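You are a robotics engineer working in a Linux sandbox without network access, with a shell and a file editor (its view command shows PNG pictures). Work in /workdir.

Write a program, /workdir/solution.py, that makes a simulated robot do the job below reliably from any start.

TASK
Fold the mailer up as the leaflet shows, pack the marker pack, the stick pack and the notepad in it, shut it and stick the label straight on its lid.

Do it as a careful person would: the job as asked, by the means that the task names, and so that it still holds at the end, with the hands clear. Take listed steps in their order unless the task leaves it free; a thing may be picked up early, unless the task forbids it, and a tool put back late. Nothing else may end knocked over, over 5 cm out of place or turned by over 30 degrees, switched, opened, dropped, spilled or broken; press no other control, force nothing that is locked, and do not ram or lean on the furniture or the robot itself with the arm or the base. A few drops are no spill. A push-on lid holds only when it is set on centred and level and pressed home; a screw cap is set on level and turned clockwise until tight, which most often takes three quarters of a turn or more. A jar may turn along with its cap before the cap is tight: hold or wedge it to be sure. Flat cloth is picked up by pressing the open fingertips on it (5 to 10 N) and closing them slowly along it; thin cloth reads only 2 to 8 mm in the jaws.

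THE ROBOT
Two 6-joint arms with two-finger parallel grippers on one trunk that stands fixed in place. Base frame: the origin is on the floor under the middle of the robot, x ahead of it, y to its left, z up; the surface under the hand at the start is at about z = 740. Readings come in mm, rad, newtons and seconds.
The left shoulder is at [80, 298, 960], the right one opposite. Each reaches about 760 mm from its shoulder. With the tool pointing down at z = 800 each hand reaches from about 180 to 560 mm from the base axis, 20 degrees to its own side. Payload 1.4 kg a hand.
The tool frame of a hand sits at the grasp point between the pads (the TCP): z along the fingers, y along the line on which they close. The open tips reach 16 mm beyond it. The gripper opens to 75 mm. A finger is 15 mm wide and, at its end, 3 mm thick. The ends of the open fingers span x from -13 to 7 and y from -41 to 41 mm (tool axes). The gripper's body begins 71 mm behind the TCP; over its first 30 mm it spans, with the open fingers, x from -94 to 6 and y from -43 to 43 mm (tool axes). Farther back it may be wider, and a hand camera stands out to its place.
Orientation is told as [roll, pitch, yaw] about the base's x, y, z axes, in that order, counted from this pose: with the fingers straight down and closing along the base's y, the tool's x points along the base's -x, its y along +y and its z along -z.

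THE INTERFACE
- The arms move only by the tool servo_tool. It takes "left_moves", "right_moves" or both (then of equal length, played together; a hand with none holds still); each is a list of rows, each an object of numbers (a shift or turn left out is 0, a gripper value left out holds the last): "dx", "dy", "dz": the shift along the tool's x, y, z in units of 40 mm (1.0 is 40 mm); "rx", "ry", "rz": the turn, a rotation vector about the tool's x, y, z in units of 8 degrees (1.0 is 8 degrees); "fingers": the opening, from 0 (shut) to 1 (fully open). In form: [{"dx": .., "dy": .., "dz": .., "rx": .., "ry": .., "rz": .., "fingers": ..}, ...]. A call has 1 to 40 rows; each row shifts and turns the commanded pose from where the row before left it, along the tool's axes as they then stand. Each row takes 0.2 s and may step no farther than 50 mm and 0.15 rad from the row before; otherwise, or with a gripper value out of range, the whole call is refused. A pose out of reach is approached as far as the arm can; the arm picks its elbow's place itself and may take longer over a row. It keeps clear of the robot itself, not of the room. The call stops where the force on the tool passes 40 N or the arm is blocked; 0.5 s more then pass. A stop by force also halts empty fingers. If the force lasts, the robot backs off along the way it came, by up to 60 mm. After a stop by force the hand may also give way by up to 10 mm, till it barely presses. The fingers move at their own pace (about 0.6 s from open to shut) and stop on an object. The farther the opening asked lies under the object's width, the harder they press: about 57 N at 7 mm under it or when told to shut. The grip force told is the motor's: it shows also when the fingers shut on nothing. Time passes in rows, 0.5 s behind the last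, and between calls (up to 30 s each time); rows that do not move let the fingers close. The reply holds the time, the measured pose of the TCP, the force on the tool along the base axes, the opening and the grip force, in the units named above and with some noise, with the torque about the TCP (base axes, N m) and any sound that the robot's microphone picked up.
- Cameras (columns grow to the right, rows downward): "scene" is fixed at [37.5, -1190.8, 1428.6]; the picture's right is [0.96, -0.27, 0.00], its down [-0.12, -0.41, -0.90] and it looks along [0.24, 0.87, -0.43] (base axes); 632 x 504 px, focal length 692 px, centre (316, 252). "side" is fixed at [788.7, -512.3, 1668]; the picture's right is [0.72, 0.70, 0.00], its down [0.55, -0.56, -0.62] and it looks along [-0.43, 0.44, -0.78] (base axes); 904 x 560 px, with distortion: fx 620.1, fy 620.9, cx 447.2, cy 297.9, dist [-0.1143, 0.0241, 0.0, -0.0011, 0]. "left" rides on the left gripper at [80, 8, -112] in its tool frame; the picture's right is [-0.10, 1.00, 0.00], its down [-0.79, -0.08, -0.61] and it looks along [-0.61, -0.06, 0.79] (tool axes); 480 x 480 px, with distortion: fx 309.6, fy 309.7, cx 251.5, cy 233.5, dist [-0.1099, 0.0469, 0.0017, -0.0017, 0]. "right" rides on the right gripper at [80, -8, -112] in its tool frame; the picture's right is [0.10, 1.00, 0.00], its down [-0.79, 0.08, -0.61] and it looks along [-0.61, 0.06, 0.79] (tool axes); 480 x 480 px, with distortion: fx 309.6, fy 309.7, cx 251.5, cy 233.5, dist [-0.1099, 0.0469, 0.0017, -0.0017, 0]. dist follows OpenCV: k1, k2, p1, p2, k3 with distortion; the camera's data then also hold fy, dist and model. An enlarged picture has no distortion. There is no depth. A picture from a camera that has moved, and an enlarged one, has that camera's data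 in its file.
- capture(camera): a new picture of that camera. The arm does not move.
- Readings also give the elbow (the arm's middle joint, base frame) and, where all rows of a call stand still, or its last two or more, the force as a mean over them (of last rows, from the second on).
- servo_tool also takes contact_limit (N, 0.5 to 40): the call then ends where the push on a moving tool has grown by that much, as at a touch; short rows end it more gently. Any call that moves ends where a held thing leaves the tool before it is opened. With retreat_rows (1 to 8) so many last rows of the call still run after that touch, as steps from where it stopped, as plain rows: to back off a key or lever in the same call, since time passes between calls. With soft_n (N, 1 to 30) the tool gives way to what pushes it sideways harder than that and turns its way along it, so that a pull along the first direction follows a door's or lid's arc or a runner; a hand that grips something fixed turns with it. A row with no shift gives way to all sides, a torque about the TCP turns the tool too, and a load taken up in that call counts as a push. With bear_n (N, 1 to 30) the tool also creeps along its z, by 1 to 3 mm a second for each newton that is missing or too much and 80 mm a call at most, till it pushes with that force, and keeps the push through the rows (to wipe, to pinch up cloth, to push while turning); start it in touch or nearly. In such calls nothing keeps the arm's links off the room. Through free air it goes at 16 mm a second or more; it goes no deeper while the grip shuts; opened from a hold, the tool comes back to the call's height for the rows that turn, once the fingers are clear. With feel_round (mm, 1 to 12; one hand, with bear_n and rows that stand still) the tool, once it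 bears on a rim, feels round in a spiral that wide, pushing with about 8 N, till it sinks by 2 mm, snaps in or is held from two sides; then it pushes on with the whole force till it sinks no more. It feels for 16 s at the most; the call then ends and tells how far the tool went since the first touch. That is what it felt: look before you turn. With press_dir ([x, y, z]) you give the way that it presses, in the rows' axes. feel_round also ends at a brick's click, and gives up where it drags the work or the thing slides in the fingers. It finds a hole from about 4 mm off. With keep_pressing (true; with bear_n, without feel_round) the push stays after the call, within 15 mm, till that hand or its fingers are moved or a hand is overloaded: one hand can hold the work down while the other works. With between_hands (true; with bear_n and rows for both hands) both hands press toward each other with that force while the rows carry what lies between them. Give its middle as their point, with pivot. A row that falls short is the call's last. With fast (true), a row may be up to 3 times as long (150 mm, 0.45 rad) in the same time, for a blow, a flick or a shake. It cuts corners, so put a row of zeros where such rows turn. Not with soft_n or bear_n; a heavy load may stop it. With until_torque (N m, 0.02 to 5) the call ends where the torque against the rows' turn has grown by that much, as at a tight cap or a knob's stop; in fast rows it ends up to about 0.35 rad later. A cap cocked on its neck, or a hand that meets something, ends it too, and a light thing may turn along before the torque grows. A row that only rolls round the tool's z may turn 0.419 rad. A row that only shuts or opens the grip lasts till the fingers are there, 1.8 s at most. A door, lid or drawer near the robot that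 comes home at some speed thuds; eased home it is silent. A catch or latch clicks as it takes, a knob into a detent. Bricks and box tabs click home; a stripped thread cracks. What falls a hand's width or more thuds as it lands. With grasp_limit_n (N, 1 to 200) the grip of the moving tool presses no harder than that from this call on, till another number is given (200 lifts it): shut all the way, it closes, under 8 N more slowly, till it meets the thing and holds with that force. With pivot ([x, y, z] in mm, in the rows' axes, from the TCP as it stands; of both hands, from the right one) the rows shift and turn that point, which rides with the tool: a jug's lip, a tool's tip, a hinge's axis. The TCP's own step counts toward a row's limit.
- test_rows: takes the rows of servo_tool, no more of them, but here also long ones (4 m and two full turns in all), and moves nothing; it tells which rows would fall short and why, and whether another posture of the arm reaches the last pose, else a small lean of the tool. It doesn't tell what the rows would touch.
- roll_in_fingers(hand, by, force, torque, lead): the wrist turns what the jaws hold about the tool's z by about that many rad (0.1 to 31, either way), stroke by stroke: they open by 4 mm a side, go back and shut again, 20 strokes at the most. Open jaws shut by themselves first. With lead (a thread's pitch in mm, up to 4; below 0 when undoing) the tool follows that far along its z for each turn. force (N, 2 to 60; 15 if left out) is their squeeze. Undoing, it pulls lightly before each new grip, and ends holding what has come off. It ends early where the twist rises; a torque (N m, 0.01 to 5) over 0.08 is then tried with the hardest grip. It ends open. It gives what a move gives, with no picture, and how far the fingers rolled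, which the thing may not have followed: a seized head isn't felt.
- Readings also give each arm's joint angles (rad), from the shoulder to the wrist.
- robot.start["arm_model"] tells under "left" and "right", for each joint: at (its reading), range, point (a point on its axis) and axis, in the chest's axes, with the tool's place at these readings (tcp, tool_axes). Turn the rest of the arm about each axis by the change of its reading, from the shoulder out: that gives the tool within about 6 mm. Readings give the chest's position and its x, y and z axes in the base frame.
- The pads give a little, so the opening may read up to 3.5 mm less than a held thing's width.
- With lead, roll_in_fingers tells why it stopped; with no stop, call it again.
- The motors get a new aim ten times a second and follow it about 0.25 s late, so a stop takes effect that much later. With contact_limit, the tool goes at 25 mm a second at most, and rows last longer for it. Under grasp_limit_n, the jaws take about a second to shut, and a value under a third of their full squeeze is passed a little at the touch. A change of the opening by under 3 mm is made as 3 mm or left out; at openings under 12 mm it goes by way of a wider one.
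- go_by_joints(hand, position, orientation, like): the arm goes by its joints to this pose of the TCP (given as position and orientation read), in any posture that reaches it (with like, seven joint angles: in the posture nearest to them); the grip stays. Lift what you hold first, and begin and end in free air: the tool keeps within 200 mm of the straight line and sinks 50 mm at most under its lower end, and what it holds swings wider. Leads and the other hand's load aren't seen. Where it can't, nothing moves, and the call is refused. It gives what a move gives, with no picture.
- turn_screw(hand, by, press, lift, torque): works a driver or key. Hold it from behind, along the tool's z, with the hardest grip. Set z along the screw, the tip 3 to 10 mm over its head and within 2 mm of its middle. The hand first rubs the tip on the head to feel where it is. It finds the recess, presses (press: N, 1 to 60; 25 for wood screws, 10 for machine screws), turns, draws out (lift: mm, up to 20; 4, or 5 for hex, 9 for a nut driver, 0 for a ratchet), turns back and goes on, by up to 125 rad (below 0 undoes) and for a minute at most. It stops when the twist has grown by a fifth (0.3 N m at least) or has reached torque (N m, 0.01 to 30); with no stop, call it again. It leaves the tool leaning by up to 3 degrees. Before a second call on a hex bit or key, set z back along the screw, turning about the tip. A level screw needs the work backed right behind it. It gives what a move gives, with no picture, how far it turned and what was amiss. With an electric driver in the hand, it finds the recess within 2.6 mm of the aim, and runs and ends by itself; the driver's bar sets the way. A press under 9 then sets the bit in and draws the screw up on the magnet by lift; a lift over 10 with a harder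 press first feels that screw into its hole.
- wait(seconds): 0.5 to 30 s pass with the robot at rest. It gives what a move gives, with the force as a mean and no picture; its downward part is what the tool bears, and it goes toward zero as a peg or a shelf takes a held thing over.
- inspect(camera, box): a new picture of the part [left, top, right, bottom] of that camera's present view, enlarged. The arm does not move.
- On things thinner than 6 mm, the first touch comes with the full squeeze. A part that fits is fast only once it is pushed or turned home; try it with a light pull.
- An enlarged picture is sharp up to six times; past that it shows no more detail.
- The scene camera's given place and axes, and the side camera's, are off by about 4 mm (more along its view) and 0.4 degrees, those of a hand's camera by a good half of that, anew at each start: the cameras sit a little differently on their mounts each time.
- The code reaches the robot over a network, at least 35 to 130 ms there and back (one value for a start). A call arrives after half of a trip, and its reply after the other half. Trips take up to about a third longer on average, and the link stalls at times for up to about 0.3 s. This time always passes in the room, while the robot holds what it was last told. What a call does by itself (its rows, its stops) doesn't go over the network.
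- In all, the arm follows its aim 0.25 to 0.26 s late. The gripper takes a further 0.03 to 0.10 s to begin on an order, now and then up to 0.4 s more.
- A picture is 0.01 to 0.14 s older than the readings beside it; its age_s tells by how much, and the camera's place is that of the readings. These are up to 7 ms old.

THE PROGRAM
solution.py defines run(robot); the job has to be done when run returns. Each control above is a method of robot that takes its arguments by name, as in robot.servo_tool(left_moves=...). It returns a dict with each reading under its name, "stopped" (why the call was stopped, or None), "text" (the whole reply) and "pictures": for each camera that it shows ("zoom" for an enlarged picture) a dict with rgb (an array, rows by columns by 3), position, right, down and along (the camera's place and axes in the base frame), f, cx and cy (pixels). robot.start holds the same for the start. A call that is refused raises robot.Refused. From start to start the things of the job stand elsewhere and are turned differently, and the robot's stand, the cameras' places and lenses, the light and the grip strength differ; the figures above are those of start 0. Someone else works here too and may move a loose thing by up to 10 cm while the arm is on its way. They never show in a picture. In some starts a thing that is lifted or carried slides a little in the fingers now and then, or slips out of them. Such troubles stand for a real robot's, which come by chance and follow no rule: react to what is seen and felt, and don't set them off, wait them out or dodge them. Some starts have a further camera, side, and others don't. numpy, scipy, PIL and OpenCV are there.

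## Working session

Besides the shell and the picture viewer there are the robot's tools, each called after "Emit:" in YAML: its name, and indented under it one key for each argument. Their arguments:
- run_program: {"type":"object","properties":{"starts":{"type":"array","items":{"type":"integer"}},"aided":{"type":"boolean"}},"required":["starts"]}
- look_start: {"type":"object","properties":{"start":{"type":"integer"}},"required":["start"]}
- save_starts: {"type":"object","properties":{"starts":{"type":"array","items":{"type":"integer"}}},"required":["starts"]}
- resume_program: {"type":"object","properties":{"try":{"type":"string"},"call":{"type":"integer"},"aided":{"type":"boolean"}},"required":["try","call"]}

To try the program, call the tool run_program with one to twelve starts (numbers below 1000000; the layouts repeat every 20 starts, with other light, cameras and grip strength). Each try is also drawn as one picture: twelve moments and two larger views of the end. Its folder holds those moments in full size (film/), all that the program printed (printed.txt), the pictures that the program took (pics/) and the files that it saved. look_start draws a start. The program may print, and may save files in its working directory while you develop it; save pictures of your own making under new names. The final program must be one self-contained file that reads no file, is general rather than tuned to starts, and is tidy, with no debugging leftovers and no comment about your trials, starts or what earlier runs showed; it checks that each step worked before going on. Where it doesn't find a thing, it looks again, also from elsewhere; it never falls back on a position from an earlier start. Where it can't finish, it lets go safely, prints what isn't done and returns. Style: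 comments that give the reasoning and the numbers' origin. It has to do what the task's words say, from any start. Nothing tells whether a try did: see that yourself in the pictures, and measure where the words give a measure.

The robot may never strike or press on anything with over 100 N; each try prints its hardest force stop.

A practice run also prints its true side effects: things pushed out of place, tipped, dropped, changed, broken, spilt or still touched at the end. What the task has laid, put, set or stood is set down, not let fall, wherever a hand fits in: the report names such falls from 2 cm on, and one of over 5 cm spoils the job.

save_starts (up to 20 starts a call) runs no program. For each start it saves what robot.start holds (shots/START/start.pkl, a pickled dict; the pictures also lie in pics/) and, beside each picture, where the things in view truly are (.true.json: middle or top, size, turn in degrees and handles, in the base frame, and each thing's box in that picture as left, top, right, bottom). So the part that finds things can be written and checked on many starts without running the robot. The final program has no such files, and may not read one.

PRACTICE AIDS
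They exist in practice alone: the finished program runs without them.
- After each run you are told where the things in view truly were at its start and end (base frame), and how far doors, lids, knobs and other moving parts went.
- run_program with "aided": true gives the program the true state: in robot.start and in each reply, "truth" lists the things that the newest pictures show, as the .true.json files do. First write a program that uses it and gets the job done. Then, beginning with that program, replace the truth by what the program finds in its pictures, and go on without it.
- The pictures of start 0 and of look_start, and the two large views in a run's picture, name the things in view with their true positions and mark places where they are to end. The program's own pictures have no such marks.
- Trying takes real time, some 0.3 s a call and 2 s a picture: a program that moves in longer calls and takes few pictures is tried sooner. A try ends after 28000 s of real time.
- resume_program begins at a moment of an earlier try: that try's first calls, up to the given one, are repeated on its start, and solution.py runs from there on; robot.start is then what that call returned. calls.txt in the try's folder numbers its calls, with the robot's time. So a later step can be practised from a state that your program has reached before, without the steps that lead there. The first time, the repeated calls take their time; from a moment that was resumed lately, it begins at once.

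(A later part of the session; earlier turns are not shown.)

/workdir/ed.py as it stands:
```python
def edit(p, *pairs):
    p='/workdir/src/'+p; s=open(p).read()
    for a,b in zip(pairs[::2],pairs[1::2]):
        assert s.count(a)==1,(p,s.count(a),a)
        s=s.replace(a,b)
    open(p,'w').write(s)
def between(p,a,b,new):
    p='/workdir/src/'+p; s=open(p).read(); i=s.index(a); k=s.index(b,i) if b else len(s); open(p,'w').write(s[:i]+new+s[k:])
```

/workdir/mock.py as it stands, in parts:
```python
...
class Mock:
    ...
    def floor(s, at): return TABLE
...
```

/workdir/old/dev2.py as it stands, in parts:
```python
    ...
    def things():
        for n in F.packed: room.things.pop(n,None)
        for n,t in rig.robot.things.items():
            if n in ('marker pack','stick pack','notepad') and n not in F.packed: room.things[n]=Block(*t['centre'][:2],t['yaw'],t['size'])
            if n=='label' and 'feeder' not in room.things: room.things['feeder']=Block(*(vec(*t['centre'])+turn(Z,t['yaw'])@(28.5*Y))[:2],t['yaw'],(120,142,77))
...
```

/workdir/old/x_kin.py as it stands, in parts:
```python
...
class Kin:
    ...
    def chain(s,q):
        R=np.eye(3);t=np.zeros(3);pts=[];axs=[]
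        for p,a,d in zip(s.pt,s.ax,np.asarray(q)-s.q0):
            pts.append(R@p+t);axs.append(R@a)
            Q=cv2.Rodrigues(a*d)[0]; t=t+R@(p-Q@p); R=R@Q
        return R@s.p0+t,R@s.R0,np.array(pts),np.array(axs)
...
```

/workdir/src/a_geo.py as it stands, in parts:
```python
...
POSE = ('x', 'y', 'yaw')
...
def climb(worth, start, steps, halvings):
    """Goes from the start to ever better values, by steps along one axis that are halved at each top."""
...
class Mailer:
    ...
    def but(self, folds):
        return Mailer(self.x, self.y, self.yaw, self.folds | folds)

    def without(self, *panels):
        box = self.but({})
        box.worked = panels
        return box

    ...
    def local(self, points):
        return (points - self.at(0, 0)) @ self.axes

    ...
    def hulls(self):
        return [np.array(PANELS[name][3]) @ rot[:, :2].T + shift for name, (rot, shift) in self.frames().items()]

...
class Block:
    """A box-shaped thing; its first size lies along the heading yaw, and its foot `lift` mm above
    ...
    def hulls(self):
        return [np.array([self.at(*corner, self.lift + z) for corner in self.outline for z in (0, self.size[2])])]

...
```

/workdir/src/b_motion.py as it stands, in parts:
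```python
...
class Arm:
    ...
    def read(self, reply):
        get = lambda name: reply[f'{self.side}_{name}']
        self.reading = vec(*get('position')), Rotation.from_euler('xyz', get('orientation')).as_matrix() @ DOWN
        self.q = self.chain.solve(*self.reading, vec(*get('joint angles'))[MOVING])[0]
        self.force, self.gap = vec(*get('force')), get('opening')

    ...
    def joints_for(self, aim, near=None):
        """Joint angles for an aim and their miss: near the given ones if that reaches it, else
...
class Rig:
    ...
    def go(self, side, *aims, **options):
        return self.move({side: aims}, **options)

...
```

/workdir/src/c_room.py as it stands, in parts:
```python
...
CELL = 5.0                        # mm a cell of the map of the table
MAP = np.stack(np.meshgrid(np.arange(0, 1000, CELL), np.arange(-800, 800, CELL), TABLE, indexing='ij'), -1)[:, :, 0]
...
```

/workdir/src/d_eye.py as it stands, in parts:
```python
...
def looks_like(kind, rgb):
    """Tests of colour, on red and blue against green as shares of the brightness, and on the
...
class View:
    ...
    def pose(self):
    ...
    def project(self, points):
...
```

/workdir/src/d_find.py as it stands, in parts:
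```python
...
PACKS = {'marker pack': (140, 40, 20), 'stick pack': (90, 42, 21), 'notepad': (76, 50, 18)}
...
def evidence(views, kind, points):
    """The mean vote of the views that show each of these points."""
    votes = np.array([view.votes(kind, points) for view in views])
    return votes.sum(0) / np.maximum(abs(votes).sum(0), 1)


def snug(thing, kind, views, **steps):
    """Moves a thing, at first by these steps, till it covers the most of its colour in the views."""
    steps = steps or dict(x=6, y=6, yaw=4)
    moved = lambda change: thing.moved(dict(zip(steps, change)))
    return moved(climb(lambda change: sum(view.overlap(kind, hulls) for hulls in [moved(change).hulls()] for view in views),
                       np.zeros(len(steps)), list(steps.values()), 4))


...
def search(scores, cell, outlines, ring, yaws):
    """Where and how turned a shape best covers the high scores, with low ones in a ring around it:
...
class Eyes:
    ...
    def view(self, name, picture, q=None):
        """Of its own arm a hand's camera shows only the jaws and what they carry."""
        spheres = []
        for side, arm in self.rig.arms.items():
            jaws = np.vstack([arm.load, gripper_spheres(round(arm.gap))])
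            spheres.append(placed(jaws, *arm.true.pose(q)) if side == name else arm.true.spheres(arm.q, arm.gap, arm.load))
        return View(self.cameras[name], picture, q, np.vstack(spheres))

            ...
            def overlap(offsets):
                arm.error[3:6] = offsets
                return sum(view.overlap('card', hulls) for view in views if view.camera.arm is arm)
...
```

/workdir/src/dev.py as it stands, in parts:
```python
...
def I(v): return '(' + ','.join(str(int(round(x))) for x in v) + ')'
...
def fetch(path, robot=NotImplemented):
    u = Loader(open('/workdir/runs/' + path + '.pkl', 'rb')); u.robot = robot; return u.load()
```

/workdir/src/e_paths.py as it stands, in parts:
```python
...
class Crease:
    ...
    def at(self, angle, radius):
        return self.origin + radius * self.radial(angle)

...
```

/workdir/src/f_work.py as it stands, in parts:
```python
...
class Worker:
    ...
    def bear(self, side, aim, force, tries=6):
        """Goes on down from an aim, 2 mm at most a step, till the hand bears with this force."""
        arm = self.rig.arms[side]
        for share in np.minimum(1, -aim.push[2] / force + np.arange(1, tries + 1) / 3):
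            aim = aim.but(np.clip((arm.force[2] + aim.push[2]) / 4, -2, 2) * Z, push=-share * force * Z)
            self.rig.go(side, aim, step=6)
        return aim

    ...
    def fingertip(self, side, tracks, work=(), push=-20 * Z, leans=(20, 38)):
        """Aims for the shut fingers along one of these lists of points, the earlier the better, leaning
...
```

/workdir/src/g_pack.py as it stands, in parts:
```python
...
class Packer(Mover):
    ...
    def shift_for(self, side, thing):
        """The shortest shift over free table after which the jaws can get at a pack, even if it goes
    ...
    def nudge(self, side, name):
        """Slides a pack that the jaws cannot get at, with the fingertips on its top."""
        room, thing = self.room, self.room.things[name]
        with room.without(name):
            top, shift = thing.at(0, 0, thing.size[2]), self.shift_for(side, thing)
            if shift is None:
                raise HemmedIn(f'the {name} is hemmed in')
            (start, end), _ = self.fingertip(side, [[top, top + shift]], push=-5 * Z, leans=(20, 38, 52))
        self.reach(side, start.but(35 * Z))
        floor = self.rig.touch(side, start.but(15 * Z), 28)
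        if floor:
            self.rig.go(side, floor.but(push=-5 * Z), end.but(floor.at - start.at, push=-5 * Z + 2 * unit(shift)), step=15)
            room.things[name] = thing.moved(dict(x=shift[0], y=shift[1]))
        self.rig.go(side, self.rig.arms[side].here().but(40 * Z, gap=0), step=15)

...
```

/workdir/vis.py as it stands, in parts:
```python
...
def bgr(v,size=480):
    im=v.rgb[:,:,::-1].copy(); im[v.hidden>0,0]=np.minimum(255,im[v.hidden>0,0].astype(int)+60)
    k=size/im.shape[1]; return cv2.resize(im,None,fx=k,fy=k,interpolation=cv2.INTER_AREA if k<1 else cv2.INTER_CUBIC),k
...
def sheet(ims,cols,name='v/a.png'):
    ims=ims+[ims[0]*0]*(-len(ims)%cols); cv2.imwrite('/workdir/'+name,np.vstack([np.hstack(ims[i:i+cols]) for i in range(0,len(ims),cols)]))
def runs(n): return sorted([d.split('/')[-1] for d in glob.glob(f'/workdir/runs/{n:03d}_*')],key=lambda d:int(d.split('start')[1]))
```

```bash
cd /workdir && cat vis.py && cat lg.sh && T=40 ./lg.sh 101 23 'walls done' 'marker done'; cat src/d_eye.py | sed -n 1,175p
```

```text
import glob,types
OFFLINE=True
for f in sorted(glob.glob('/workdir/src/[a-c]_*.py'))+['/workdir/src/d_eye.py','/workdir/src/d_find.py']+sorted(glob.glob('/workdir/src/[e-k]_*.py'))+['/workdir/src/dev.py']: exec(compile(open(f).read(),f,'exec'))
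def bgr(v,size=480):
    im=v.rgb[:,:,::-1].copy(); im[v.hidden>0,0]=np.minimum(255,im[v.hidden>0,0].astype(int)+60)
    k=size/im.shape[1]; return cv2.resize(im,None,fx=k,fy=k,interpolation=cv2.INTER_AREA if k<1 else cv2.INTER_CUBIC),k
def dots(im,k,pix,col,r=14):
    for p in pix: cv2.circle(im,tuple(int(x*16) for x in (p+.5)*k-.5),r,col,-1,cv2.LINE_AA,4)
def draw(v,thing=None,reach=3,size=480,text=''):
    im,k=bgr(v,size)
    if thing is not None:
        s=Solid(thing); i,l,w,f=v.match(s,reach)[:4]; pix=v.project(s.place(i,l))
        dots(im,k,pix[np.isnan(f)],(0,0,255)); dots(im,k,pix[abs(f)<1.5],(255,255,255)); dots(im,k,pix[abs(f)>=1.5],(255,0,255))
    out=np.zeros((size,size,3),np.uint8); out[:min(size,im.shape[0])]=im[:size]; cv2.putText(out,text,(3,14),0,.5,(0,255,255),1); return out
def sheet(ims,cols,name='v/a.png'):
    ims=ims+[ims[0]*0]*(-len(ims)%cols); cv2.imwrite('/workdir/'+name,np.vstack([np.hstack(ims[i:i+cols]) for i in range(0,len(ims),cols)]))
def runs(n): return sorted([d.split('/')[-1] for d in glob.glob(f'/workdir/runs/{n:03d}_*')],key=lambda d:int(d.split('start')[1]))
#!/bin/bash
# lg.sh RUN START [from-regex] [to-regex]; collapses repeats. env W width, T lines
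cd /workdir; d=runs/$(printf %03d $((10#$1)))_start$2
python3 - "$d" "${3:-.}" "${4:-NEVER}" <<'P' | cut -c1-${W:-170} | head -${T:-45}
import sys,re
L=open(sys.argv[1]+'/log.txt').read().split('\n'); on=False; seen={}
for l in L:
    on=on or re.search(sys.argv[2],l)
    if not on or l.startswith("  .") and not __import__("os").environ.get("V"): continue
    if l.startswith('=='): seen={}
    if l.startswith('  #') and ('SHORT' in l or 'STOP' in l or not VERB if (VERB:=bool(__import__('os').environ.get('V'))) or 1 else 0):
        k=re.sub(r'[-\d.]+','',l)[:24]; seen[k]=seen.get(k,0)+1
        if seen[k]>2 and not VERB: continue
    print(l.replace('the arm ','').replace('; the commanded pose is no','').replace('stopped in ','').replace('<attempt<achieve',''))
    if re.search(sys.argv[3],l): break
P
== walls done, call 547, 1116s real, cpu 79, clock 926
 #565 marker pack seen (652,340,65) err (3,6,2) z10 t0
 #568 marker pack seen (679,352,62) err (30,18,-1) z10 t0
 #582 marker pack seen (653,340,62) err (5,7,-2) z10 t0
 #585 marker pack seen (674,357,62) err (26,24,-1) z10 t0
  #588 STOP: row 4 (left hand): the force on the tool passed its limit at 40 N (the readings are from 
  #588 nudge l(-360,234,57) e(-7,60,6) F(1,-18,0) o0    > 
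  #589 STOP: row 3 (left hand): the force on the tool passed its limit at 40 N (the readings are from 
  #589 nudge l(-359,211,34) e(0,-23,-63) F(-1,2,-2) o0  IK1  > 
 #592 marker pack seen (650,340,59) err (6,6,-4) z10 t0
 #595 marker pack seen (654,344,60) err (10,10,-2) z10 t0
 #627 look4 [435,6,-93] e(1,3)+0.2 sh0.92 inner+=86+4
 #631 marker pack in tray true (-7,42,13) turn 0 tilt 0 seen (-10,33) 0
== marker done, call 631, 1232s real, cpu 89, clock 1069


# ---------------------------------------------------------------- the cameras

LENS_RAY = unit(vec(-0.37, 0, 0.97))     # in tool axes: the middle of what the fingers leave free
SIDES = 10                               # no outline has more corners


def looks_like(kind, rgb):
    """Tests of colour, on red and blue against green as shares of the brightness, and on the
    brightness against that of the table. The limits lie between the values measured in pictures."""
    red, green, blue = rgb[:3]
    red, blue, light = (red - green) / (red + green + blue + 30), (blue - green) / (red + green + blue + 30), rgb[3]
    if kind == 'card':
        return np.minimum(red, 0) - blue > 0.115
    if kind == 'table':
        return np.maximum(red, blue) < -0.025
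    if kind == 'notepad':
        return (red > 0.05) & (blue > -0.02) & (red > blue + 0.045)
    if kind == 'stick pack':
        return (red > 0.01) & (blue > 0.035) & (blue > red - 0.035)
    grey = (np.maximum(red, blue) > -0.03) & (abs(red) < 0.06) & (abs(blue) < 0.06)
    return grey & {'label': light > 1.25, 'feeder': light < 1.1, 'marker pack': True}[kind]


def camera_pose(picture):
    axes = np.column_stack([picture[name] for name in ('right', 'down', 'along')])
    return vec(*picture['position']), Rotation.from_matrix(axes).as_matrix()


def view_aim(target, heading, slope, distance, roll=0.0, gap=0.0):
    """An aim from which a hand's camera looks at a point: along a heading, so many degrees down."""
    level = vec(cos(heading), sin(heading), 0)
    rot = tool_axes(np.cross(Z, level), leaning(level, 90 - slope - 21)) @ turn(LENS_RAY, roll)
    return Aim(target - distance * rot @ LENS_RAY - rot @ (vec(80, 0, -112) - 16 * Z), rot, gap)


@functools.cache
def rim(outline):
    """For a convex outline: points every 5 mm on it with their outward normals, and its sides as
    rows (normal x, normal y, distance)."""
    corners = np.array(outline, float)
    points, normals, sides = [], [], []
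    for a, b in zip(corners, np.roll(corners, -1, 0)):
        normal = unit(vec(b[1] - a[1], a[0] - b[0]))
        normal *= np.sign(normal @ (a - corners.mean(0)))
        count = int(np.linalg.norm(b - a) / 5)
        points += [a + (b - a) * (i + 0.5) / count for i in range(count)]
        normals += [normal] * count
        sides.append([*normal, normal @ a])
    flat = lambda rows: np.c_[np.reshape(rows, (-1, 2)), np.zeros(len(rows))]
    return flat(points), flat(normals), np.array(sides + sides[:1] * (SIDES - len(sides)))


class Solid:
    """A thing as convex slabs, for casting rays at it."""

    def __init__(self, thing):
        self.slabs = thing.slabs()
        self.rots, self.shifts = (np.array([slab[i] for slab in self.slabs]) for i in (0, 1))
        self.halves = vec(*[slab[3] / 2 for slab in self.slabs])

    def place(self, index, local):
        return np.einsum('nij,nj->ni', self.rots[index], local) + self.shifts[index]

    def hits(self, eye, points):
        """For each ray from the eye through a point and each slab: how far behind the point the ray
        enters the slab, in mm; inf where it misses."""
        sides = np.array([rim(slab[2])[2] for slab in self.slabs])
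        faces = np.tile([[0, 0, 1.0], [0, 0, -1]], (len(sides), 1, 1))
        normals = np.concatenate([sides * (1, 1, 0), faces], 1) @ self.rots.transpose(0, 2, 1)
        room = np.c_[sides[..., 2], self.halves, self.halves] + np.einsum('spk,sk->sp', normals, self.shifts - eye)
        depth = np.linalg.norm(points - eye, axis=1)
        rate = np.tensordot(((points - eye) / depth[:, None]).astype(np.float32), normals.astype(np.float32), (1, 2)) + 1e-9
        reach = room.astype(np.float32) / rate
        enter, leave = np.where(rate < 0, reach, 0).max(2), np.where(rate > 0, reach, np.inf).min(2)
        return np.where(enter < leave, enter - depth[:, None], np.inf)

    def edges(self, eye):
        """Points on the rims of the faces that look toward the eye, as (slab, place in the slab,
        way out of the face across the ray, whether no part of the thing lies beyond)."""
        rims = [rim(slab[2]) for slab in self.slabs]
        index = np.concatenate([np.full(len(points), i) for i, (points, _, _) in enumerate(rims)])
        local, normal = (np.vstack([own[i] for own in rims]) for i in (0, 1))
        facing = np.sign(np.einsum('sk,sk->s', eye - self.shifts, self.rots[:, :, 2]))
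        local = local + np.outer((facing * self.halves)[index], Z)
        points, normal = self.place(index, local), np.einsum('nij,nj->ni', self.rots[index], normal)
        rays = (points - eye) / np.linalg.norm(points - eye, axis=1)[:, None]
        way = np.cross(np.cross(normal, self.rots[index, :, 2]), rays)
        slant = np.linalg.norm(way, axis=1)
        way *= (np.sign((way * normal).sum(1)) / np.maximum(slant, 1e-6))[:, None]
        own = index[:, None] == np.arange(len(self.slabs))
        inside, beyond = (np.where(own, np.inf, self.hits(eye, points + step * way)).min(1) for step in (-1, 3))
        keep = (inside > -1) & (beyond > 8) & (slant > 0.3)
        return index[keep], local[keep], way[keep], np.isinf(beyond[keep])


class Camera:
    def __init__(self, picture, arm):
        self.first, self.arm, self.seat = picture, arm, camera_pose(picture)
        self.error = np.zeros(6)        # how it sits on its mount: shift and turn in its own axes
        self.gains = np.ones(3, np.float32)        # what takes the colour cast out of its pictures
        if arm:
            (position, axes), (tcp, rot) = self.seat, arm.reading
            self.seat = rot.T @ (position - tcp), rot.T @ axes


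class View:
    """One picture, and where its camera truly stood: for a hand's camera, at the joint angles q."""

    posed = None, None      # the errors that the pose was last reckoned for, and that pose

    def __init__(self, camera, picture, q, spheres):
        self.camera, self.rgb, self.q = camera, picture['rgb'], q
        self.lens = picture['f'], picture.get('fy', picture['f']), picture['cx'], picture['cy']
        self.distortion = picture.get('dist')
        self.play = np.zeros(6)         # how far the joints, or a fixed camera, were off for this picture alone
        self.errors = [camera.error, self.play] + ([camera.arm.error] if camera.arm else [])
        self.hidden, self.maps = self.cover(spheres), {}

    def pose(self):
        state = np.concatenate(self.errors).tobytes()
        if state != self.posed[0]:
            camera, (position, axes), error = self.camera, self.camera.seat, self.camera.error + self.play
            if camera.arm:
                tcp, rot = camera.arm.chain.off_by(camera.arm.error).pose(self.q + self.play)
                position, axes, error = tcp + rot @ position, rot @ axes, camera.error
            self.posed = state, (position + axes @ error[:3], axes @ turn(error[3:]))
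        return self.posed[1]

    def project(self, points):
        eye, axes = self.pose()
        x, y, z = np.moveaxis((points - eye) @ axes, -1, 0)
        x, y = (np.clip(value / np.maximum(z, 1e-3), -1.2, 1.2) for value in (x, y))
        if self.distortion is not None:
            k1, k2, p1, p2, k3 = self.distortion
            r = x * x + y * y
            gain = 1 + r * (k1 + r * (k2 + r * k3))
            x, y = x * gain + 2 * p1 * x * y + p2 * (r + 2 * x * x), y * gain + p1 * (r + 2 * y * y) + 2 * p2 * x * y
        return np.stack([self.lens[0] * x + self.lens[2], self.lens[1] * y + self.lens[3]], -1).astype(np.float32)

    def cover(self, spheres):
        """The part of the picture that these spheres may fill."""
        (eye, axes), (fx, fy, cx, cy) = self.pose(), self.lens
        height, width = self.rgb.shape[:2]
        pixels = np.float32(np.dstack(np.meshgrid(np.arange(1.5, width, 4), np.arange(1.5, height, 4))))
        rays = cv2.undistortPoints(pixels.reshape(-1, 1, 2), vec((fx, 0, cx), (0, fy, cy), (0, 0, 1)),
                                   vec(*self.distortion) if self.distortion is not None else None)[:, 0]
        rays = np.c_[rays, np.ones(len(rays), np.float32)]
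        centres = (spheres[:, :3] - eye) @ axes
        far = np.linalg.norm(centres, axis=1)
        radii = np.minimum(spheres[:, 3] + 3 + far / 100, 0.9 * far)
        inside = rays / np.linalg.norm(rays, axis=1)[:, None] @ np.float32(centres.T) > np.sqrt(far ** 2 - radii ** 2)
        return cv2.resize(np.uint8(inside.any(1)).reshape(pixels.shape[:2]), (width, height), interpolation=cv2.INTER_NEAREST)

    def layers(self):
        """Red, green, blue, and the brightness as a multiple of the table's."""
        rgb = self.rgb * self.camera.gains
        light = rgb.sum(2)
        green = looks_like('table', [*np.moveaxis(rgb, 2, 0), light]) & (self.hidden == 0)
        return np.dstack([rgb, light / (np.percentile(light[green], 65) if green.sum() > 3000 else 330)])

    def free(self, pixels):
        return cv2.remap(self.hidden, pixels, None, cv2.INTER_NEAREST, borderValue=1) == 0

    def colours(self, points):
        """The layers at a 2-D array of points, and whether nothing of the robot is before them."""
        pixels = self.project(points)
        layers = cv2.remap(self.layers, pixels, None, cv2.INTER_LINEAR, borderMode=cv2.BORDER_REPLICATE)
        return np.moveaxis(layers, 2, 0), self.free(pixels)

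    def votes(self, kind, points):
        """1 for the points that have the colour of this kind, -1 for the others, 0 for unseen ones."""
        rgb, free = self.colours(points)
```

```bash
cd /workdir && export OMP_NUM_THREADS=1 OPENBLAS_NUM_THREADS=1 && sed -n 175,200p src/d_eye.py && cat > q2.py <<'E'
exec(open('vis.py').read())
rec=fetch('101_start23/rec')
vs=[v for v in rec if v.tag=='marker' and v.n in (565,568,582,585,592,595)]
ims=[]
for v in vs:
    im,k=bgr(v,400); t=v.things['marker pack']; b=Block(*t['centre'][:2],t['yaw'],PACKS['marker pack'])
    for h in b.hulls():
        p=cv2.convexHull(v.project(h)*k).astype(np.int32); cv2.polylines(im,[p],True,(0,0,255),1)
    m=looks_like('marker pack',np.moveaxis(v.layers,2,0)); m=cv2.resize(np.uint8(m),im.shape[1::-1]); cs,_=cv2.findContours(m,cv2.RETR_LIST,cv2.CHAIN_APPROX_NONE); cv2.drawContours(im,[c for c in cs if len(c)>30],-1,(0,255,255),1)
    cv2.putText(im,str(v.n),(3,14),0,.5,(0,255,255),1); ims.append(im); print(v.n,I(v.pose()[0]),I(np.degrees(v.q)))
sheet(ims,3)
E
python3 q2.py
```

```text
        rgb, free = self.colours(points)
        return free * (np.float32(2) * looks_like(kind, rgb) - 1)

    def overlap(self, kind, hulls):
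        """How much more of this kind than of others the hulls of these sets of points cover, in pixels of
        a picture of half the size and without distortion."""
        (eye, axes), (fx, fy, cx, cy) = self.pose(), self.lens
        if kind not in self.maps:
            v, u = np.mgrid[:len(self.rgb):2, :self.rgb.shape[1]:2]
            self.maps[kind] = self.votes(kind, eye + np.stack([(u - cx) / fx, (v - cy) / fy, np.ones(u.shape)], -1) @ axes.T)
        mask = np.zeros(self.maps[kind].shape, np.uint8)
        for points in hulls:
            ahead = (points - eye) @ axes
            pixels = ahead[:, :2] / np.maximum(ahead[:, 2:], 20) * (fx, fy) + (cx, cy)
            cv2.fillConvexPoly(mask, cv2.convexHull(np.int32(pixels * 8)), 1, shift=4)
        return self.maps[kind][mask > 0].sum()

    def match(self, solid, reach, inner=False):
        """Looks across each edge of the mailer, so many mm each way, for the nearest step from card
        to something else; with `inner` also, where card lies behind card, for a step in brightness.
        Gives the edge points in sight and the steps' offsets (nan: none)."""
        eye, _ = self.pose()
        index, local, way, clear = solid.edges(eye)
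        points = solid.place(index, local)
        seen = (clear | inner) & self.free(self.project(points[None]))[0] if len(points) else clear
        index, local, way, points, clear = (part[seen] for part in (index, local, way, points, clear))
565 (379,340,1145) (-5,30,47,80,87,-5)
568 (593,213,874) (3,68,34,54,122,64)
582 (374,353,1140) (-7,30,49,80,87,-7)
585 (589,219,878) (2,66,38,50,120,59)
592 (360,358,1144) (-9,27,53,80,86,-7)
595 (581,223,883) (2,61,46,44,119,57)
```

View /workdir/v/a.png

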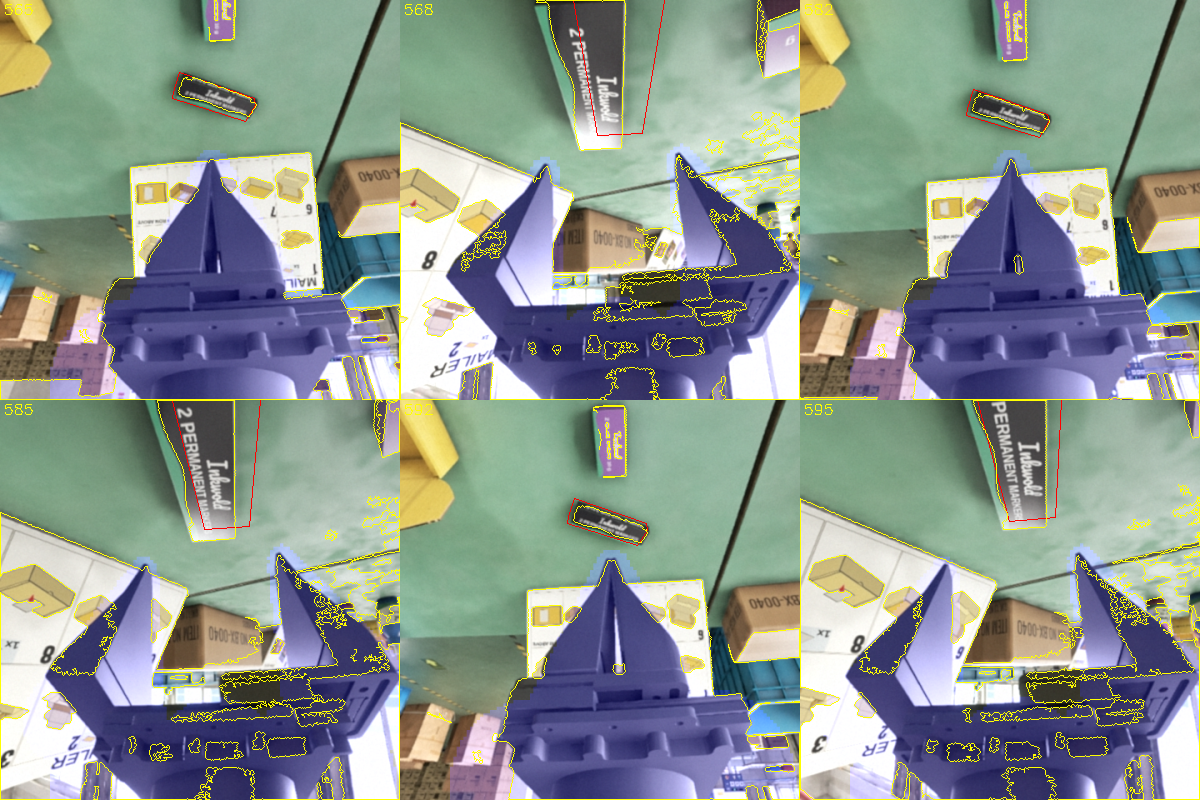

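```bash
cd /workdir && V=1 T=22 W=150 ./lg.sh 101 23 '#582 marker' '#592'; grep -n "def handy" -A8 src/a_geo.py; grep -n "class Block" -A50 src/a_geo.py
```

```text
 #582 marker pack seen (653,340,62) err (5,7,-2) z10 t0
  .#583 travel l(-340,213,81) e(2,8,3) F(-1,-6,0) o75    > 
 #585 marker pack seen (674,357,62) err (26,24,-1) z10 t0
  .#586 travel l(-357,229,57) e(3,6,2) F(0,-4,3) o0    > 
  .#587 touch left 50.3
  #588 STOP: row 4 (left hand): the force on the tool passed its limit at 40 N (the readings are from 
  #588 nudge l(-360,234,57) e(-7,60,6) F(1,-18,0) o0    > 
  #589 STOP: row 3 (left hand): the force on the tool passed its limit at 40 N (the readings are from 
  #589 nudge l(-359,211,34) e(0,-23,-63) F(-1,2,-2) o0  IK1  > 
  .#590 travel l(-345,18,297) e(0,-1,2) F(0,3,-1) o0    > 
 #592 marker pack seen (650,340,59) err (6,6,-4) z10 t0
280:    def handy(self, q):
281-        """Whether the arm is neither folded up so far that its camera meets the upper arm, nor near full
282-        stretch (the elbow at 14 degrees), where it locks and reads forces wrongly."""
283-        p, rot, points, _ = self.links(q)
284-        return q[2] > np.radians(30) and sphere_gap(placed(self.behind, p, rot), _beads(points[1], points[2], 45, 38)) > 0
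285-
286-    def spheres(self, q, gap, load):
287-        """The whole arm as spheres: load, gripper, roll motor, wrist motor and bracket, forearm, elbow."""
288-        p, rot, points, axes = self.links(q)
161:class Block:
162-    """A box-shaped thing; its first size lies along the heading yaw, and its foot `lift` mm above
163-    the table."""
164-
165-    def __init__(self, x, y, yaw, size, lift=0.0):
166-        self.x, self.y, self.yaw, self.size, self.lift = x, y, yaw, vec(*size), lift
167-
168-    axes, at, local = Mailer.axes, Mailer.at, Mailer.local
169-
170-    def moved(self, changes):
171-        return Block(*(getattr(self, name) + changes.get(name, 0) for name in POSE), self.size, self.lift)
172-
173-    @property
174-    def outline(self):
175-        return vec((1, -1), (1, 1), (-1, 1), (-1, -1)) * self.size[:2] / 2
176-
177-    @property
178-    def rim(self):
179-        """Points all round the block's foot."""
180-        return rim(tuple(map(tuple, self.outline)))[0] @ self.axes.T + self.at(0, 0)
181-
182-    def hulls(self):
183-        return [np.array([self.at(*corner, self.lift + z) for corner in self.outline for z in (0, self.size[2])])]
184-
185-    def flat_gap(self, points):
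186-        """The distance of points from the block, as seen from above."""
187-        return np.linalg.norm(np.maximum(abs(self.local(points)[..., :2]) - self.size[:2] / 2, 0), axis=-1)
188-
189-    def gap(self, spheres):
190-        beyond = np.abs(self.local(spheres[:, :3]) - (self.lift + self.size[2] / 2) * Z) - self.size / 2
191-        return (np.linalg.norm(np.maximum(beyond, 0), axis=1) - spheres[:, 3]).min()
192-
193-
194-# ------------------------------------------------------------------ the arms
195-
196-MOVING = [0, 1, 3, 4, 5, 6]      # of the seven joints that are read, the third is fixed
197-# How hard each joint holds its aim (N m/rad), from how far it gives under a known push.
198-STIFFNESS = vec(300, 330, 300, 15, 13, 7)
199-# How far friction keeps each joint behind its aim, from the readings after free moves.
200-FRICTION = np.radians([0.1, 0.28, 0.25, 1.1, 0.9, 0.95])
201-
202-
203-def _beads(a, b, radius_a, radius_b):
204-    """Spheres (x, y, z, radius) that fill a tapered rod."""
205-    a, b = vec(*a, radius_a), vec(*b, radius_b)
206-    count = int(np.linalg.norm(b[:3] - a[:3]) / max(6, 0.7 * min(radius_a, radius_b))) + 1
207-    return a + np.arange(count + 1)[:, None] / count * (b - a)
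208-
209-
210-def placed(spheres, position, rot):
211-    return np.column_stack([spheres[:, :3] @ rot.T + position, spheres[:, 3]])
```

```bash
cd /workdir && ls runs/101_start23 | head -40 | tr '\n' ' '; grep -n -E "^ *(58[5-9]|590)\b" runs/101_start23/calls.txt | cut -c1-400; sed -n 213,279p src/a_geo.py
```

```text
calls.txt cp_be+.pkl cp_be-.pkl cp_check.pkl cp_end.pkl cp_fe+.pkl cp_fe-.pkl cp_front.pkl cp_label.pkl cp_lay.pkl cp_marker.pkl cp_notepad.pkl cp_sf+.pkl cp_sf-.pkl cp_shut.pkl cp_smooth.pkl cp_stick.pkl cp_survey.pkl cp_w+.pkl cp_w-.pkl cp_walls.pkl film film.png log.txt looks.pkl pics printed.txt rec.pkl solution.py 585:585 989.9 s capture
586:586 1000.5 s servo_tool
587:587 1001.7 s servo_tool
588:588 1002.9 s servo_tool
589:589 1005.0 s servo_tool
590:590 1010.5 s servo_tool

@functools.cache
def gripper_spheres(gap):
    """The gripper in its tool frame: the body and two triangular blades."""
    parts = [_beads((-82, y, -86), (-6, y, -86), 15, 15) for y in (-30, 0, 30)]
    for s in (-1, 1):
        y = s * gap / 2
        parts += [_beads((tip, y + 2 * s, 13), (root, y + 13 * s, -68), 3, 13)
                  for tip, root in ((3, -5), (-3, -42), (-4, -80))]
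    return np.vstack(parts)


class Chain:
    """Kinematics of one arm, from the model that the robot gives at the start."""

    def __init__(self, start, side):
        model, chest = start['arm_model'][side], vec(*start['chest position'])
        camera = (92, 8 if side == 'left' else -8, -123)
        self.behind = np.vstack([_beads((-14, 0, -135), camera, 8, 8), [[*camera, 20]],     # camera and roll motor
                                 _beads((-44, 0, -120), (-44, 0, -166), 32, 32)])
        self.zero = vec(*model['at'])[MOVING]
        self.limits = np.array(model['range'])[MOVING]
        self.points = np.array(model['point'])[MOVING] + chest
        self.axes = np.array([unit(vec(*model['axis'][i])) for i in MOVING])
        self.tcp = vec(*model['tcp']) + chest
        self.tool = Rotation.from_matrix(np.array(model['tool_axes']).T).as_matrix()
        self.ahead, _, points, axes = self.links(self.solve(vec(350, self.points[0, 1], 860), DOWN, self.zero)[0])
        self.levers = np.cross(axes, self.ahead - points)

    def off_by(self, error):
        """The arm as it truly is: six offsets of the joints, then a shift and a turn of the whole.
        Straight ahead of the shoulder the place of the tool reads right, whatever the offsets."""
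        true, rot = copy.copy(self), turn(error[9:])
        shift = self.ahead + error[6:9] - error[:6] @ self.levers
        true.points, true.tcp = ((points - self.ahead) @ rot.T + shift for points in (self.points, self.tcp))
        true.zero, true.axes, true.tool = self.zero - error[:6], self.axes @ rot.T, rot @ self.tool
        return true

    def links(self, q):
        rot, shift, points, axes = np.eye(3), np.zeros(3), [], []
        for point, axis, angle in zip(self.points, self.axes, q - self.zero):
            points.append(rot @ point + shift)
            axes.append(rot @ axis)
            own = turn(axis * angle)
            rot, shift = rot @ own, shift + rot @ (point - own @ point)
        return rot @ self.tcp + shift, rot @ self.tool, np.array(points), np.array(axes)

    def pose(self, q):
        return self.links(q)[:2]

    def solve(self, position, rotation, q):
        """Joint angles near q for a pose, and the miss in mm (a radian counts as 200 mm)."""
        for _ in range(60):
            p, rot, points, axes = self.links(q)
            error = np.r_[position - p, 200 * cv2.Rodrigues(rotation @ rot.T)[0].ravel()]
            if np.abs(error).max() < 0.02:
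                break
            jac = np.r_[np.cross(axes, p - points).T, 200 * axes.T]
            step = np.linalg.solve(jac.T @ jac + 25 * np.eye(6), jac.T @ error)
            q = np.clip(q + step * min(1, 0.4 / np.abs(step).max()), *self.limits.T)
        return q, np.linalg.norm(error)

    def give(self, q, point, force):
        """How far the joints give when the tool pushes with this force at this point."""
        _, _, points, axes = self.links(q)
        return np.cross(axes, point - points) @ force / 1000 / STIFFNESS
```

```bash
cd /workdir && export OMP_NUM_THREADS=1 OPENBLAS_NUM_THREADS=1 && cat > q2.py <<'E'
exec(open('vis.py').read())
rig,room,eyes,spy=fetch('101_start23/cp_walls')
p=Packer(rig,room,eyes); name='marker pack'; arm=rig.arms['left']
thing=room.things[name]=Block(674,357,62,PACKS[name])
with room.without(name):
    top, shift = thing.at(0, 0, thing.size[2]), p.shift_for('left', thing)
    (start, end), g = p.fingertip('left', [[top, top + shift]], push=-5 * Z, leans=(20, 38, 52))
print(shift,g,start.rot[:,2])
for a in (start.but(35*Z),start.but(15*Z),start,end):
    q,m=arm.joints_for(a); print(I(np.degrees(q)),m, I(a.at))
print(np.degrees(arm.chain.limits), np.degrees(arm.error[:6]))
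print({k:(I(t.at(0,0)),t.yaw) for k,t in room.things.items()})
E
python3 q2.py; ls runs/101_start23/pics | head -5; ls runs/101_start23/pics | grep -E "^58[0-9]"
```

```text
[-49.8  -4.9   0. ] 54.12824596823589 [ 0.2  0.  -1. ]
(-1,74,27,58,89,-91) 0.0174276527945916 (674,357,795)
(-1,73,32,53,89,-91) 0.003931416057000894 (674,357,775)
(-1,74,35,51,89,-91) 0.0013405310011400469 (674,357,760)
(-1,57,69,34,89,-91) 0.0003861599933732478 (624,352,760)
[[-148.  173.]
 [ -88.  118.]
 [   2.  175.]
 [ -88.   88.]
 [   2.  178.]
 [-118.  118.]] [-0.1  0.  -0.4  7.4  0.5 -0.3]
{'feeder': ('(431,-455,740)', np.float64(308.5)), 'marker pack': ('(674,357,740)', 62), 'notepad': ('(386,392,740)', np.float64(121.0)), 'stick pack': ('(502,350,740)', np.float64(-3.5))}
000_left.json
000_left.png
000_right.json
000_right.png
000_scene.json
```

```bash
cd /workdir && grep -n "snug(" src/*.py && cat src/h_tray.py
```

```text
src/d_find.py:27:def snug(thing, kind, views, **steps):
src/d_find.py:39:    return snug(Block(*MAP[cell][:2], yaw, size, lift), kind, views) if agreement > 0.45 else None
src/j_label.py:127:        label = snug(eyes.label, 'label', [eyes.take(side)], x=2, y=2, yaw=1)
src/j_label.py:146:        sheet = snug(gripped, 'label', views, x=4, y=4, yaw=5, droop=6)


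# ----------------------------------------------------------- folding the tray

FRONT_EARS, BACK_EARS = ([named(part, sign) for sign in HAND] for part in ('front ear', 'back ear'))


class Folder(Mover):
    def peel(self, side, path, crease, twists=(0, 4, -4), seconds=3):
        """Lifts an edge by the friction of a pad that pushes against it, its tip on the table; the
        hand that holds the blank pushes back. Where the edge overhangs, the tip goes lower. In the
        first degrees the edge may slip under the tip, which then shoots forward: the hand tries
        again with the next twist, so that another part of the pad takes the edge."""
        rig, arm, holder = self.rig, self.rig.arms[side], OTHER[side]
        held = self.holding[holder]
        braced = held.but(push=held.push + max(0, -path[2].push @ crease.out - 5) * crease.out)
        for twist in twists:
            aims, overshoots = [aim.but(rot=turn(Z, twist) @ aim.rot) for aim in path], []
            self.reach(side, aims[0].but(20 * Z))
            floor = rig.touch(side, aims[0].but(5 * Z), force=7) or aims[0].but(-6 * Z)
            aims = [aim.but(floor.at - path[0].at) for aim in aims]
            rig.go(side, aims[1], step=8)
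            for aim in aims[2:7]:
                rig.move({side: aim, holder: braced}, step=10)
                overshoots.append((aim.at - arm.here(aim.finger).at) @ crease.out)
                slipped = overshoots[-1] > min(20, overshoots[0] + 7)
                if slipped:
                    break
            else:
                rig.go(side, *aims[7:], step=10)
                rig.wait(seconds)
            clear = arm.aim.but(12 * crease.out, push=0 * Z)
            away = clear.but(at=path[0].at + 12 * crease.out + max(12, 0.6 * (clear.at[2] - TABLE)) * Z)
            rig.move({side: [clear, away], holder: held}, step=20)
            if not slipped:
                return

    def front_wall(self):
        """The wall springs back by 60 degrees, so it is pressed over to 150."""
        rig = self.rig
        peeling = lambda box, push=15: peel_path(Crease(box, 'front', -32), 64, push, -1, gap=36)
        folding = lambda box, start=12: fold_path(Crease(box, 'front', -80), 64, start, 130, -1, 45)

        def attempt(failed):
            self.make_room(lambda box: {'left': peeling(box) + folding(box)})
            path = peeling(self.box, 15 + failed)
            self.hold('right', [(10, 25), (25, 25)], path + folding(self.box), 30, (10 + failed) * -self.box.axes[:, 1])
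            if self.box.folds['front'] < 6:
                self.peel('left', path, Crease(self.box, 'front', 0), (4, 8, 0, -4))
                self.look({'front': 12})
            if self.box.folds['front'] >= 6:
                crease, path, held = Crease(self.box, 'front', -80), folding(self.box, self.box.folds['front']), self.holding['right']
                self.reach('left', path[0].but(8 * Z))
                rig.move({'left': path, 'right': [held, held.but(push=held.push + 5 * crease.out)]}, step=15)
                for angle, force in ((138, 8), (145, 15), (150, 22)):
                    rig.go('left', path[-1].but(at=crease.at(angle, 54) + 2 * Z, push=force * leaning(-crease.out, 25)), step=10)
                rig.wait(SETTING)
                back = [aim.but(push=0 * Z) for aim in folding(self.box)[:-7:-1]]
                rig.move({'left': back + [back[-1].but(50 * Z)], 'right': held}, step=20)
                self.room.box = self.box.but({'front': 88} | dict.fromkeys(FRONT_EARS, -8))
            self.let_go('right')
            self.look({name: self.box.folds[name] for name in ['front', *FRONT_EARS]})

        self.achieve('raise the front wall', lambda: self.box.folds['front'] > 80, attempt)

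    def front_ear(self, sign):
        rig, side, name = self.rig, HAND[sign], named('front ear', sign)
        twisting = lambda box, angles: twist_path(Crease(box, name, -108), 40, angles, 0, sign)

        def attempt(failed):
            self.make_room(lambda box: {side: twisting(box, (20, 150))})
            start = self.box.folds[name]
            path = [aim for aim in twisting(self.box, range(int(max(start, 0)), 161, 10)) if rig.arms[side].reaches([aim])]
            self.hold(OTHER[side], [(-60 * sign, 30), (-140 * sign, 0)], path, 18)
            if self.pinch(side, path[0].but(at=twisting(self.box, [start])[0].at), 70 if start < 50 else 40, 25):
                rig.go(side, *path, step=20)
                rig.wait(SETTING)
                rig.go(side, *twisting(self.box, range(150, 89, -10)), step=20)
            self.withdraw(side)
            self.let_go(OTHER[side])
            self.look({name: 88, 'front': self.box.folds['front']})

        self.achieve('turn a front ear in', lambda: self.box.folds[name] > 72, attempt)

    def back_ear(self, sign):
        rig, side, name = self.rig, HAND[sign], named('back ear', sign)
        peeling = lambda box, push=6: peel_path(Crease(box, name, 90), 60, push, -sign)

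        def attempt(failed):
            self.make_room(lambda box: {side: peeling(box) + back_ear_path(box, sign)})
            self.hold(OTHER[side], [(-50 * sign, 45), (-140 * sign, 30)], peeling(self.box) + back_ear_path(self.box, sign))
            if self.box.folds[name] < 6:
                self.peel(side, peeling(self.box, 6 + 1.5 * failed), Crease(self.box, name, 90))
                self.look({name: 12})
            if self.box.folds[name] >= 6:
                path, back = back_ear_path(self.box, sign, self.box.folds[name]), back_ear_path(self.box, sign)[:-7:-1]
                self.reach(side, path[0].but(8 * Z))
                rig.go(side, *path, step=15)
                rig.wait(SETTING)
                rig.go(side, *[aim.but(push=0 * Z) for aim in back + [back[-1].but(40 * Z)]], step=20)
                self.room.box = self.box.but({name: 90})
            self.let_go(OTHER[side])
            self.look({name: self.box.folds[name]})

        self.achieve('turn a back ear in', lambda: self.box.folds[name] > 75, attempt)

    def side_flap(self, sign):
        """Breaks a side flap's creases, so that it stays off the table for the finger that rolls it."""
        rig, side, names = self.rig, HAND[sign], [named(part, sign) for part in ('outer', 'top', 'inner')]
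        peeling = lambda box, push=9: peel_path(Crease(box, names[1], 0), 70, push, -sign, 50)
        lifted = lambda: self.box.hulls()[list(PANELS).index(names[2])][:, 2].max() - TABLE

        def attempt(failed):
            self.make_room(lambda box: {side: peeling(box) + lift_path(box, sign)})
            self.hold(OTHER[side], [(-30 * sign, 0)], peeling(self.box) + lift_path(self.box, sign))
            if lifted() < 12:
                self.peel(side, peeling(self.box, 9 + 1.5 * failed), Crease(self.box, names[1], 0), seconds=6)
                self.look(dict(zip(names, (0, 8, 18))))
            if lifted() >= 12:
                path = lift_path(self.box, sign)
                self.reach(side, path[0].but(15 * Z))
                floor = rig.touch(side, path[0].but(3 * Z)) or path[0]
                rig.go(side, *[aim.but((floor.at[2] - TABLE) * Z) for aim in path], step=14)
                rig.wait(SETTING)
                rig.go(side, path[-1].but(60 * sign * self.box.axes[:, 0] + 50 * Z, push=0 * Z), step=20)
                self.room.box = self.box.but(dict(zip(names, (21, 5, 39))))
            self.let_go(OTHER[side])
            self.look({name: self.box.folds[name] for name in names})

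        self.achieve('lift a side flap', lambda: lifted() > 55, attempt)

    def back_wall(self, side):
        """The hands raise the back wall by its ears, hand over hand; it lags 7 degrees behind each stroke
        but the last, and the ear turns in any but the hardest grip. Gives the hand that keeps it up, with room for the other one to roll."""
        for _ in range(8):
            start = self.box.folds['back']
            last = 42 if start < 15 else 37
            ends = [min(88, start + last - first) for first in range(10 if start < 15 else 0, 25, 3)]
            path, end = max(((raise_path(self.box, SIGN[side], start, end, last), end) for end in ends),
                            key=lambda own: self.rig.arms[side].reaches(own[0]))
            if self.pinch(side, path[0], 36, 200):
                if OTHER[side] in self.holding:
                    self.withdraw(OTHER[side], 36)
                    self.room.make_way(side, path, 40)
                self.rig.go(side, *path[1:], step=12, degrees=5)
                self.holding[side] = path[-1] if end < 88 else self.bear(side, path[-1], 20, 3)
                self.room.box = self.box.but({'back': end - 7 if end < 88 else 87})
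            else:
                self.withdraw(side, 36)
            self.look({name: self.box.folds[name] for name in ('back', *BACK_EARS)})
            if side in self.holding:
                if end == 88 and self.box.folds['back'] > 81 and self.can_roll(-SIGN[side]):
                    return side
                if end == 88 and not any(map(self.can_roll, HAND)):
                    raise Unfinished('the mailer has slid to where its sides cannot be rolled')
                side = OTHER[side]
        raise Unfinished('could not raise the back wall')

    def can_roll(self, sign):
        return self.room.clearance(HAND[sign], roll_path(self.box, sign)[:5]) > -2

    def roll(self, sign):
        """A roll reads 8 to 12 mm in the jaws, an ear alone 3."""
        rig, side, path, clicks = self.rig, HAND[sign], roll_path(self.box, sign), self.rig.clicks
        self.reach(side, path[0].but(15 * Z))
        rig.go(side, *path[:5], step=15, grasp_limit_n=200)
        rig.wait(2)
        rig.go(side, *path[5:8], step=12)
        rig.go(side, *path[8:11], step=10, degrees=5)
        rig.go(side, *path[11:], step=8)
        aim = path[-1].seen_from(0).but(gap=-10, lever=-87 * path[-1].rot[:, 2])
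        rig.go(side, aim, grasp_limit_n=40)
        rig.wait(1)
        if rig.arms[side].gap > 4.5:
            self.seat(sign, aim, clicks + 2 - self.room.tabs[sign])
        rig.go(side, aim.but(gap=17), aim.but(gap=36), aim.but(70 * Z, gap=36), grasp_limit_n=200)
        self.room.tabs[sign] += rig.clicks - clicks

    def seat(self, sign, aim, clicks):
        """The jaws keep the tabs over their slots, but so lightly that the inner wall can glide
        down when the gripper's body presses on the roll. Rocking helps it over the friction."""
        rig, side, (across, ahead, _) = self.rig, HAND[sign], self.box.axes.T
        for force, grip in ((30, 10), (34, 10), (34, 20), (34, 6)):
            rig.go(side, aim, grasp_limit_n=grip)
            rig.wait(1)
            pressed = self.bear(side, aim, force)
            if rig.clicks < clicks:
                rig.go(side, *[pressed.but(-8 * way * sign * across, rot=turn(ahead, -4 * way * sign) @ aim.rot)
                               for way in (1, -1, 1, 0)], step=8, degrees=3)
            if rig.clicks >= clicks:
                break
        rig.go(side, pressed.but(gap=17), grasp_limit_n=200)
        self.bear(side, pressed.but(gap=17), 35, 3)

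    def side_wall(self, sign):
        """The pictures do not show the tabs; their two clicks tell that the wall is locked."""
        names, locked = [named(part, sign) for part in ('outer', 'top', 'inner')], lambda: self.room.tabs[sign] > 1

        def attempt(failed):
            if HAND[-sign] not in self.holding:
                self.make_room(lambda box: {HAND[sign]: roll_path(box, sign)[:5]})
                self.hold(HAND[-sign], [(-20 * sign, 0)], roll_path(self.box, sign), 18)
            self.roll(sign)
            if not locked():
                self.look(dict(zip(names, (60, 15, 60))) | {'back': self.box.folds['back']})
                if self.box.folds['back'] < 78 or not self.can_roll(sign):
                    raise Unfinished('the mailer has slipped in the hand that holds it')

        self.achieve('roll a side wall in', locked, attempt, 3)
        self.room.box = self.box.but(dict.fromkeys(names, 90))

    def walls(self):
        """The back wall is held up till the first side wall has locked it."""
        def paths(sign):
            return lambda box: {HAND[sign]: raise_path(box, sign, 0, 32, 42)[::5],
                                HAND[-sign]: roll_path(box, -sign)[:5] + raise_path(box, -sign, 25, 62)[::5]}

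        if max(self.room.tabs.values()) < 2:
            sign = next((sign for sign in (1, -1) if self.room_for(paths(sign), self.box) > 2), 1)
            self.make_room(paths(sign))
            holder = self.back_wall(HAND[sign])
            self.side_wall(-SIGN[holder])
            self.withdraw(holder, 24, 70)
            self.look({'back': 89, 'front': 89})
        self.side_wall(min(HAND, key=self.room.tabs.get))
        self.let_go(*list(self.holding))
        self.room.box = self.box.but(dict.fromkeys(['front', 'back', *FRONT_EARS, *BACK_EARS], 90))
        self.look({'lid': 0})
```

```bash
cd /workdir && export OMP_NUM_THREADS=1 OPENBLAS_NUM_THREADS=1 && cat > e1.py <<'E'
exec(open('ed.py').read())
edit('src/h_tray.py', "self.bear(side, pressed.but(gap=17), 35, 3)", "self.bear(side, pressed.but(gap=17), 32, 2)")
edit('src/g_pack.py', "(start, end), _ = self.fingertip(side, [[top, top + shift]], push=-5 * Z, leans=(20, 38, 52))",
 "(_, start, end), _ = self.fingertip(side, [[top + 50 * Z, top, top + shift]], push=-5 * Z, leans=(20, 38, 52))",
 "        if floor:\n            self.rig.go(side, floor.but(push=-5 * Z)", "        if floor and floor.at[2] < top[2] + 15:\n            self.rig.go(side, floor.but(push=-5 * Z)")
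edit('src/d_find.py', '''    """Moves a thing, at first by these steps, till it covers the most of its colour in the views."""
    steps = steps or dict(x=6, y=6, yaw=4)
    moved = lambda change: thing.moved(dict(zip(steps, change)))
    return moved(climb(lambda change: sum(view.overlap(kind, hulls) for hulls in [moved(change).hulls()] for view in views),
                       np.zeros(len(steps)), list(steps.values()), 4))
''', '''    """Moves a thing, at first by these steps, till it covers the most of its colour in the views. The top
    of a block counts twice: at a slant its glossy sides mirror the table."""
    steps = steps or dict(x=6, y=6, yaw=4)
    moved = lambda change: thing.moved(dict(zip(steps, change)))

    def worth(change):
        hulls = moved(change).hulls()
        parts = [hulls, [hulls[0][1::2]]] if isinstance(thing, Block) else [hulls]
        return sum(view.overlap(kind, part) for part in parts for view in views)

    return moved(climb(worth, np.zeros(len(steps)), list(steps.values()), 4))
''')
E
python3 e1.py && cat > q2.py <<'E'
exec(open('vis.py').read())
import sys
for run in runs(101):
    rec=fetch(run+'/rec'); out=[]
    for v in rec:
        name={'marker':'marker pack','stick':'stick pack','notepad':'notepad'}.get(v.tag)
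        if not name or not v.camera.arm or name not in v.things: continue
        t=v.things[name]
        if t['centre'][2]>752: continue
        near=np.linalg.norm(MAP[...,:2]-t['centre'][:2],axis=-1)<120
        scores = ndimage.grey_closing(evidence([v], name, MAP + (PACKS[name][2] / 2) * Z), 4)
        ag, cell, yaw = search(np.where(near, scores, np.minimum(scores, 0)), CELL, [Block(0, 0, 0, PACKS[name]).outline], 22, range(0, 180, 6))
        if ag<.45: continue
        b0=Block(*MAP[cell][:2], yaw, PACKS[name]); new=snug(b0,name,[v])
        mv=lambda c: b0.moved(dict(zip(POSE,c)))
        old=mv(climb(lambda c: v.overlap(name,mv(c).hulls()),np.zeros(3),[6,6,4],4))
        tb=Block(*t['centre'][:2],t['yaw'],PACKS[name])
        out.append(f"{name[0]}{I(tb.local(old.at(0,0))[:2])}{I(tb.local(new.at(0,0))[:2])}")
    print(run[4:],' '.join(out))
E
python3 q2.py
```

```text
[-49.8  -4.9   0. ] 54.12824596823589 [ 0.2  0.  -1. ]
(-1,74,27,58,89,-91) 0.0174276527945916 (674,357,795)
(-1,73,32,53,89,-91) 0.003931416057000894 (674,357,775)
(-1,74,35,51,89,-91) 0.0013405310011400469 (674,357,760)
(-1,57,69,34,89,-91) 0.0003861599933732478 (624,352,760)
[[-148.  173.]
 [ -88.  118.]
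 [   2.  175.]
 [ -88.   88.]
 [   2.  178.]
 [-118.  118.]] [-0.1  0.  -0.4  7.4  0.5 -0.3]
{'feeder': ('(431,-455,740)', np.float64(308.5)), 'marker pack': ('(674,357,740)', 62), 'notepad': ('(386,392,740)', np.float64(121.0)), 'stick pack': ('(502,350,740)', np.float64(-3.5))}Traceback (most recent call last):
  File "/workdir/e1.py", line 2, in <module>
    edit('src/h_tray.py', "self.bear(side, pressed.but(gap=17), 35, 3)", "self.bear(side, pressed.but(gap=17), 32, 2)")
    ~~~~^^^^^^^^^^^^^^^^^^^^^^^^^^^^^^^^^^^^^^^^^^^^^^^^^^^^^^^^^^^^^^^^^^^^^^^^^^^^^^^^^^^^^^^^^^^^^^^^^^^^^^^^^^^^^^^
  File "<string>", line 2, in edit
FileNotFoundError: [Errno 2] No such file or directory: '/workdir/src/src/h_tray.py'
```

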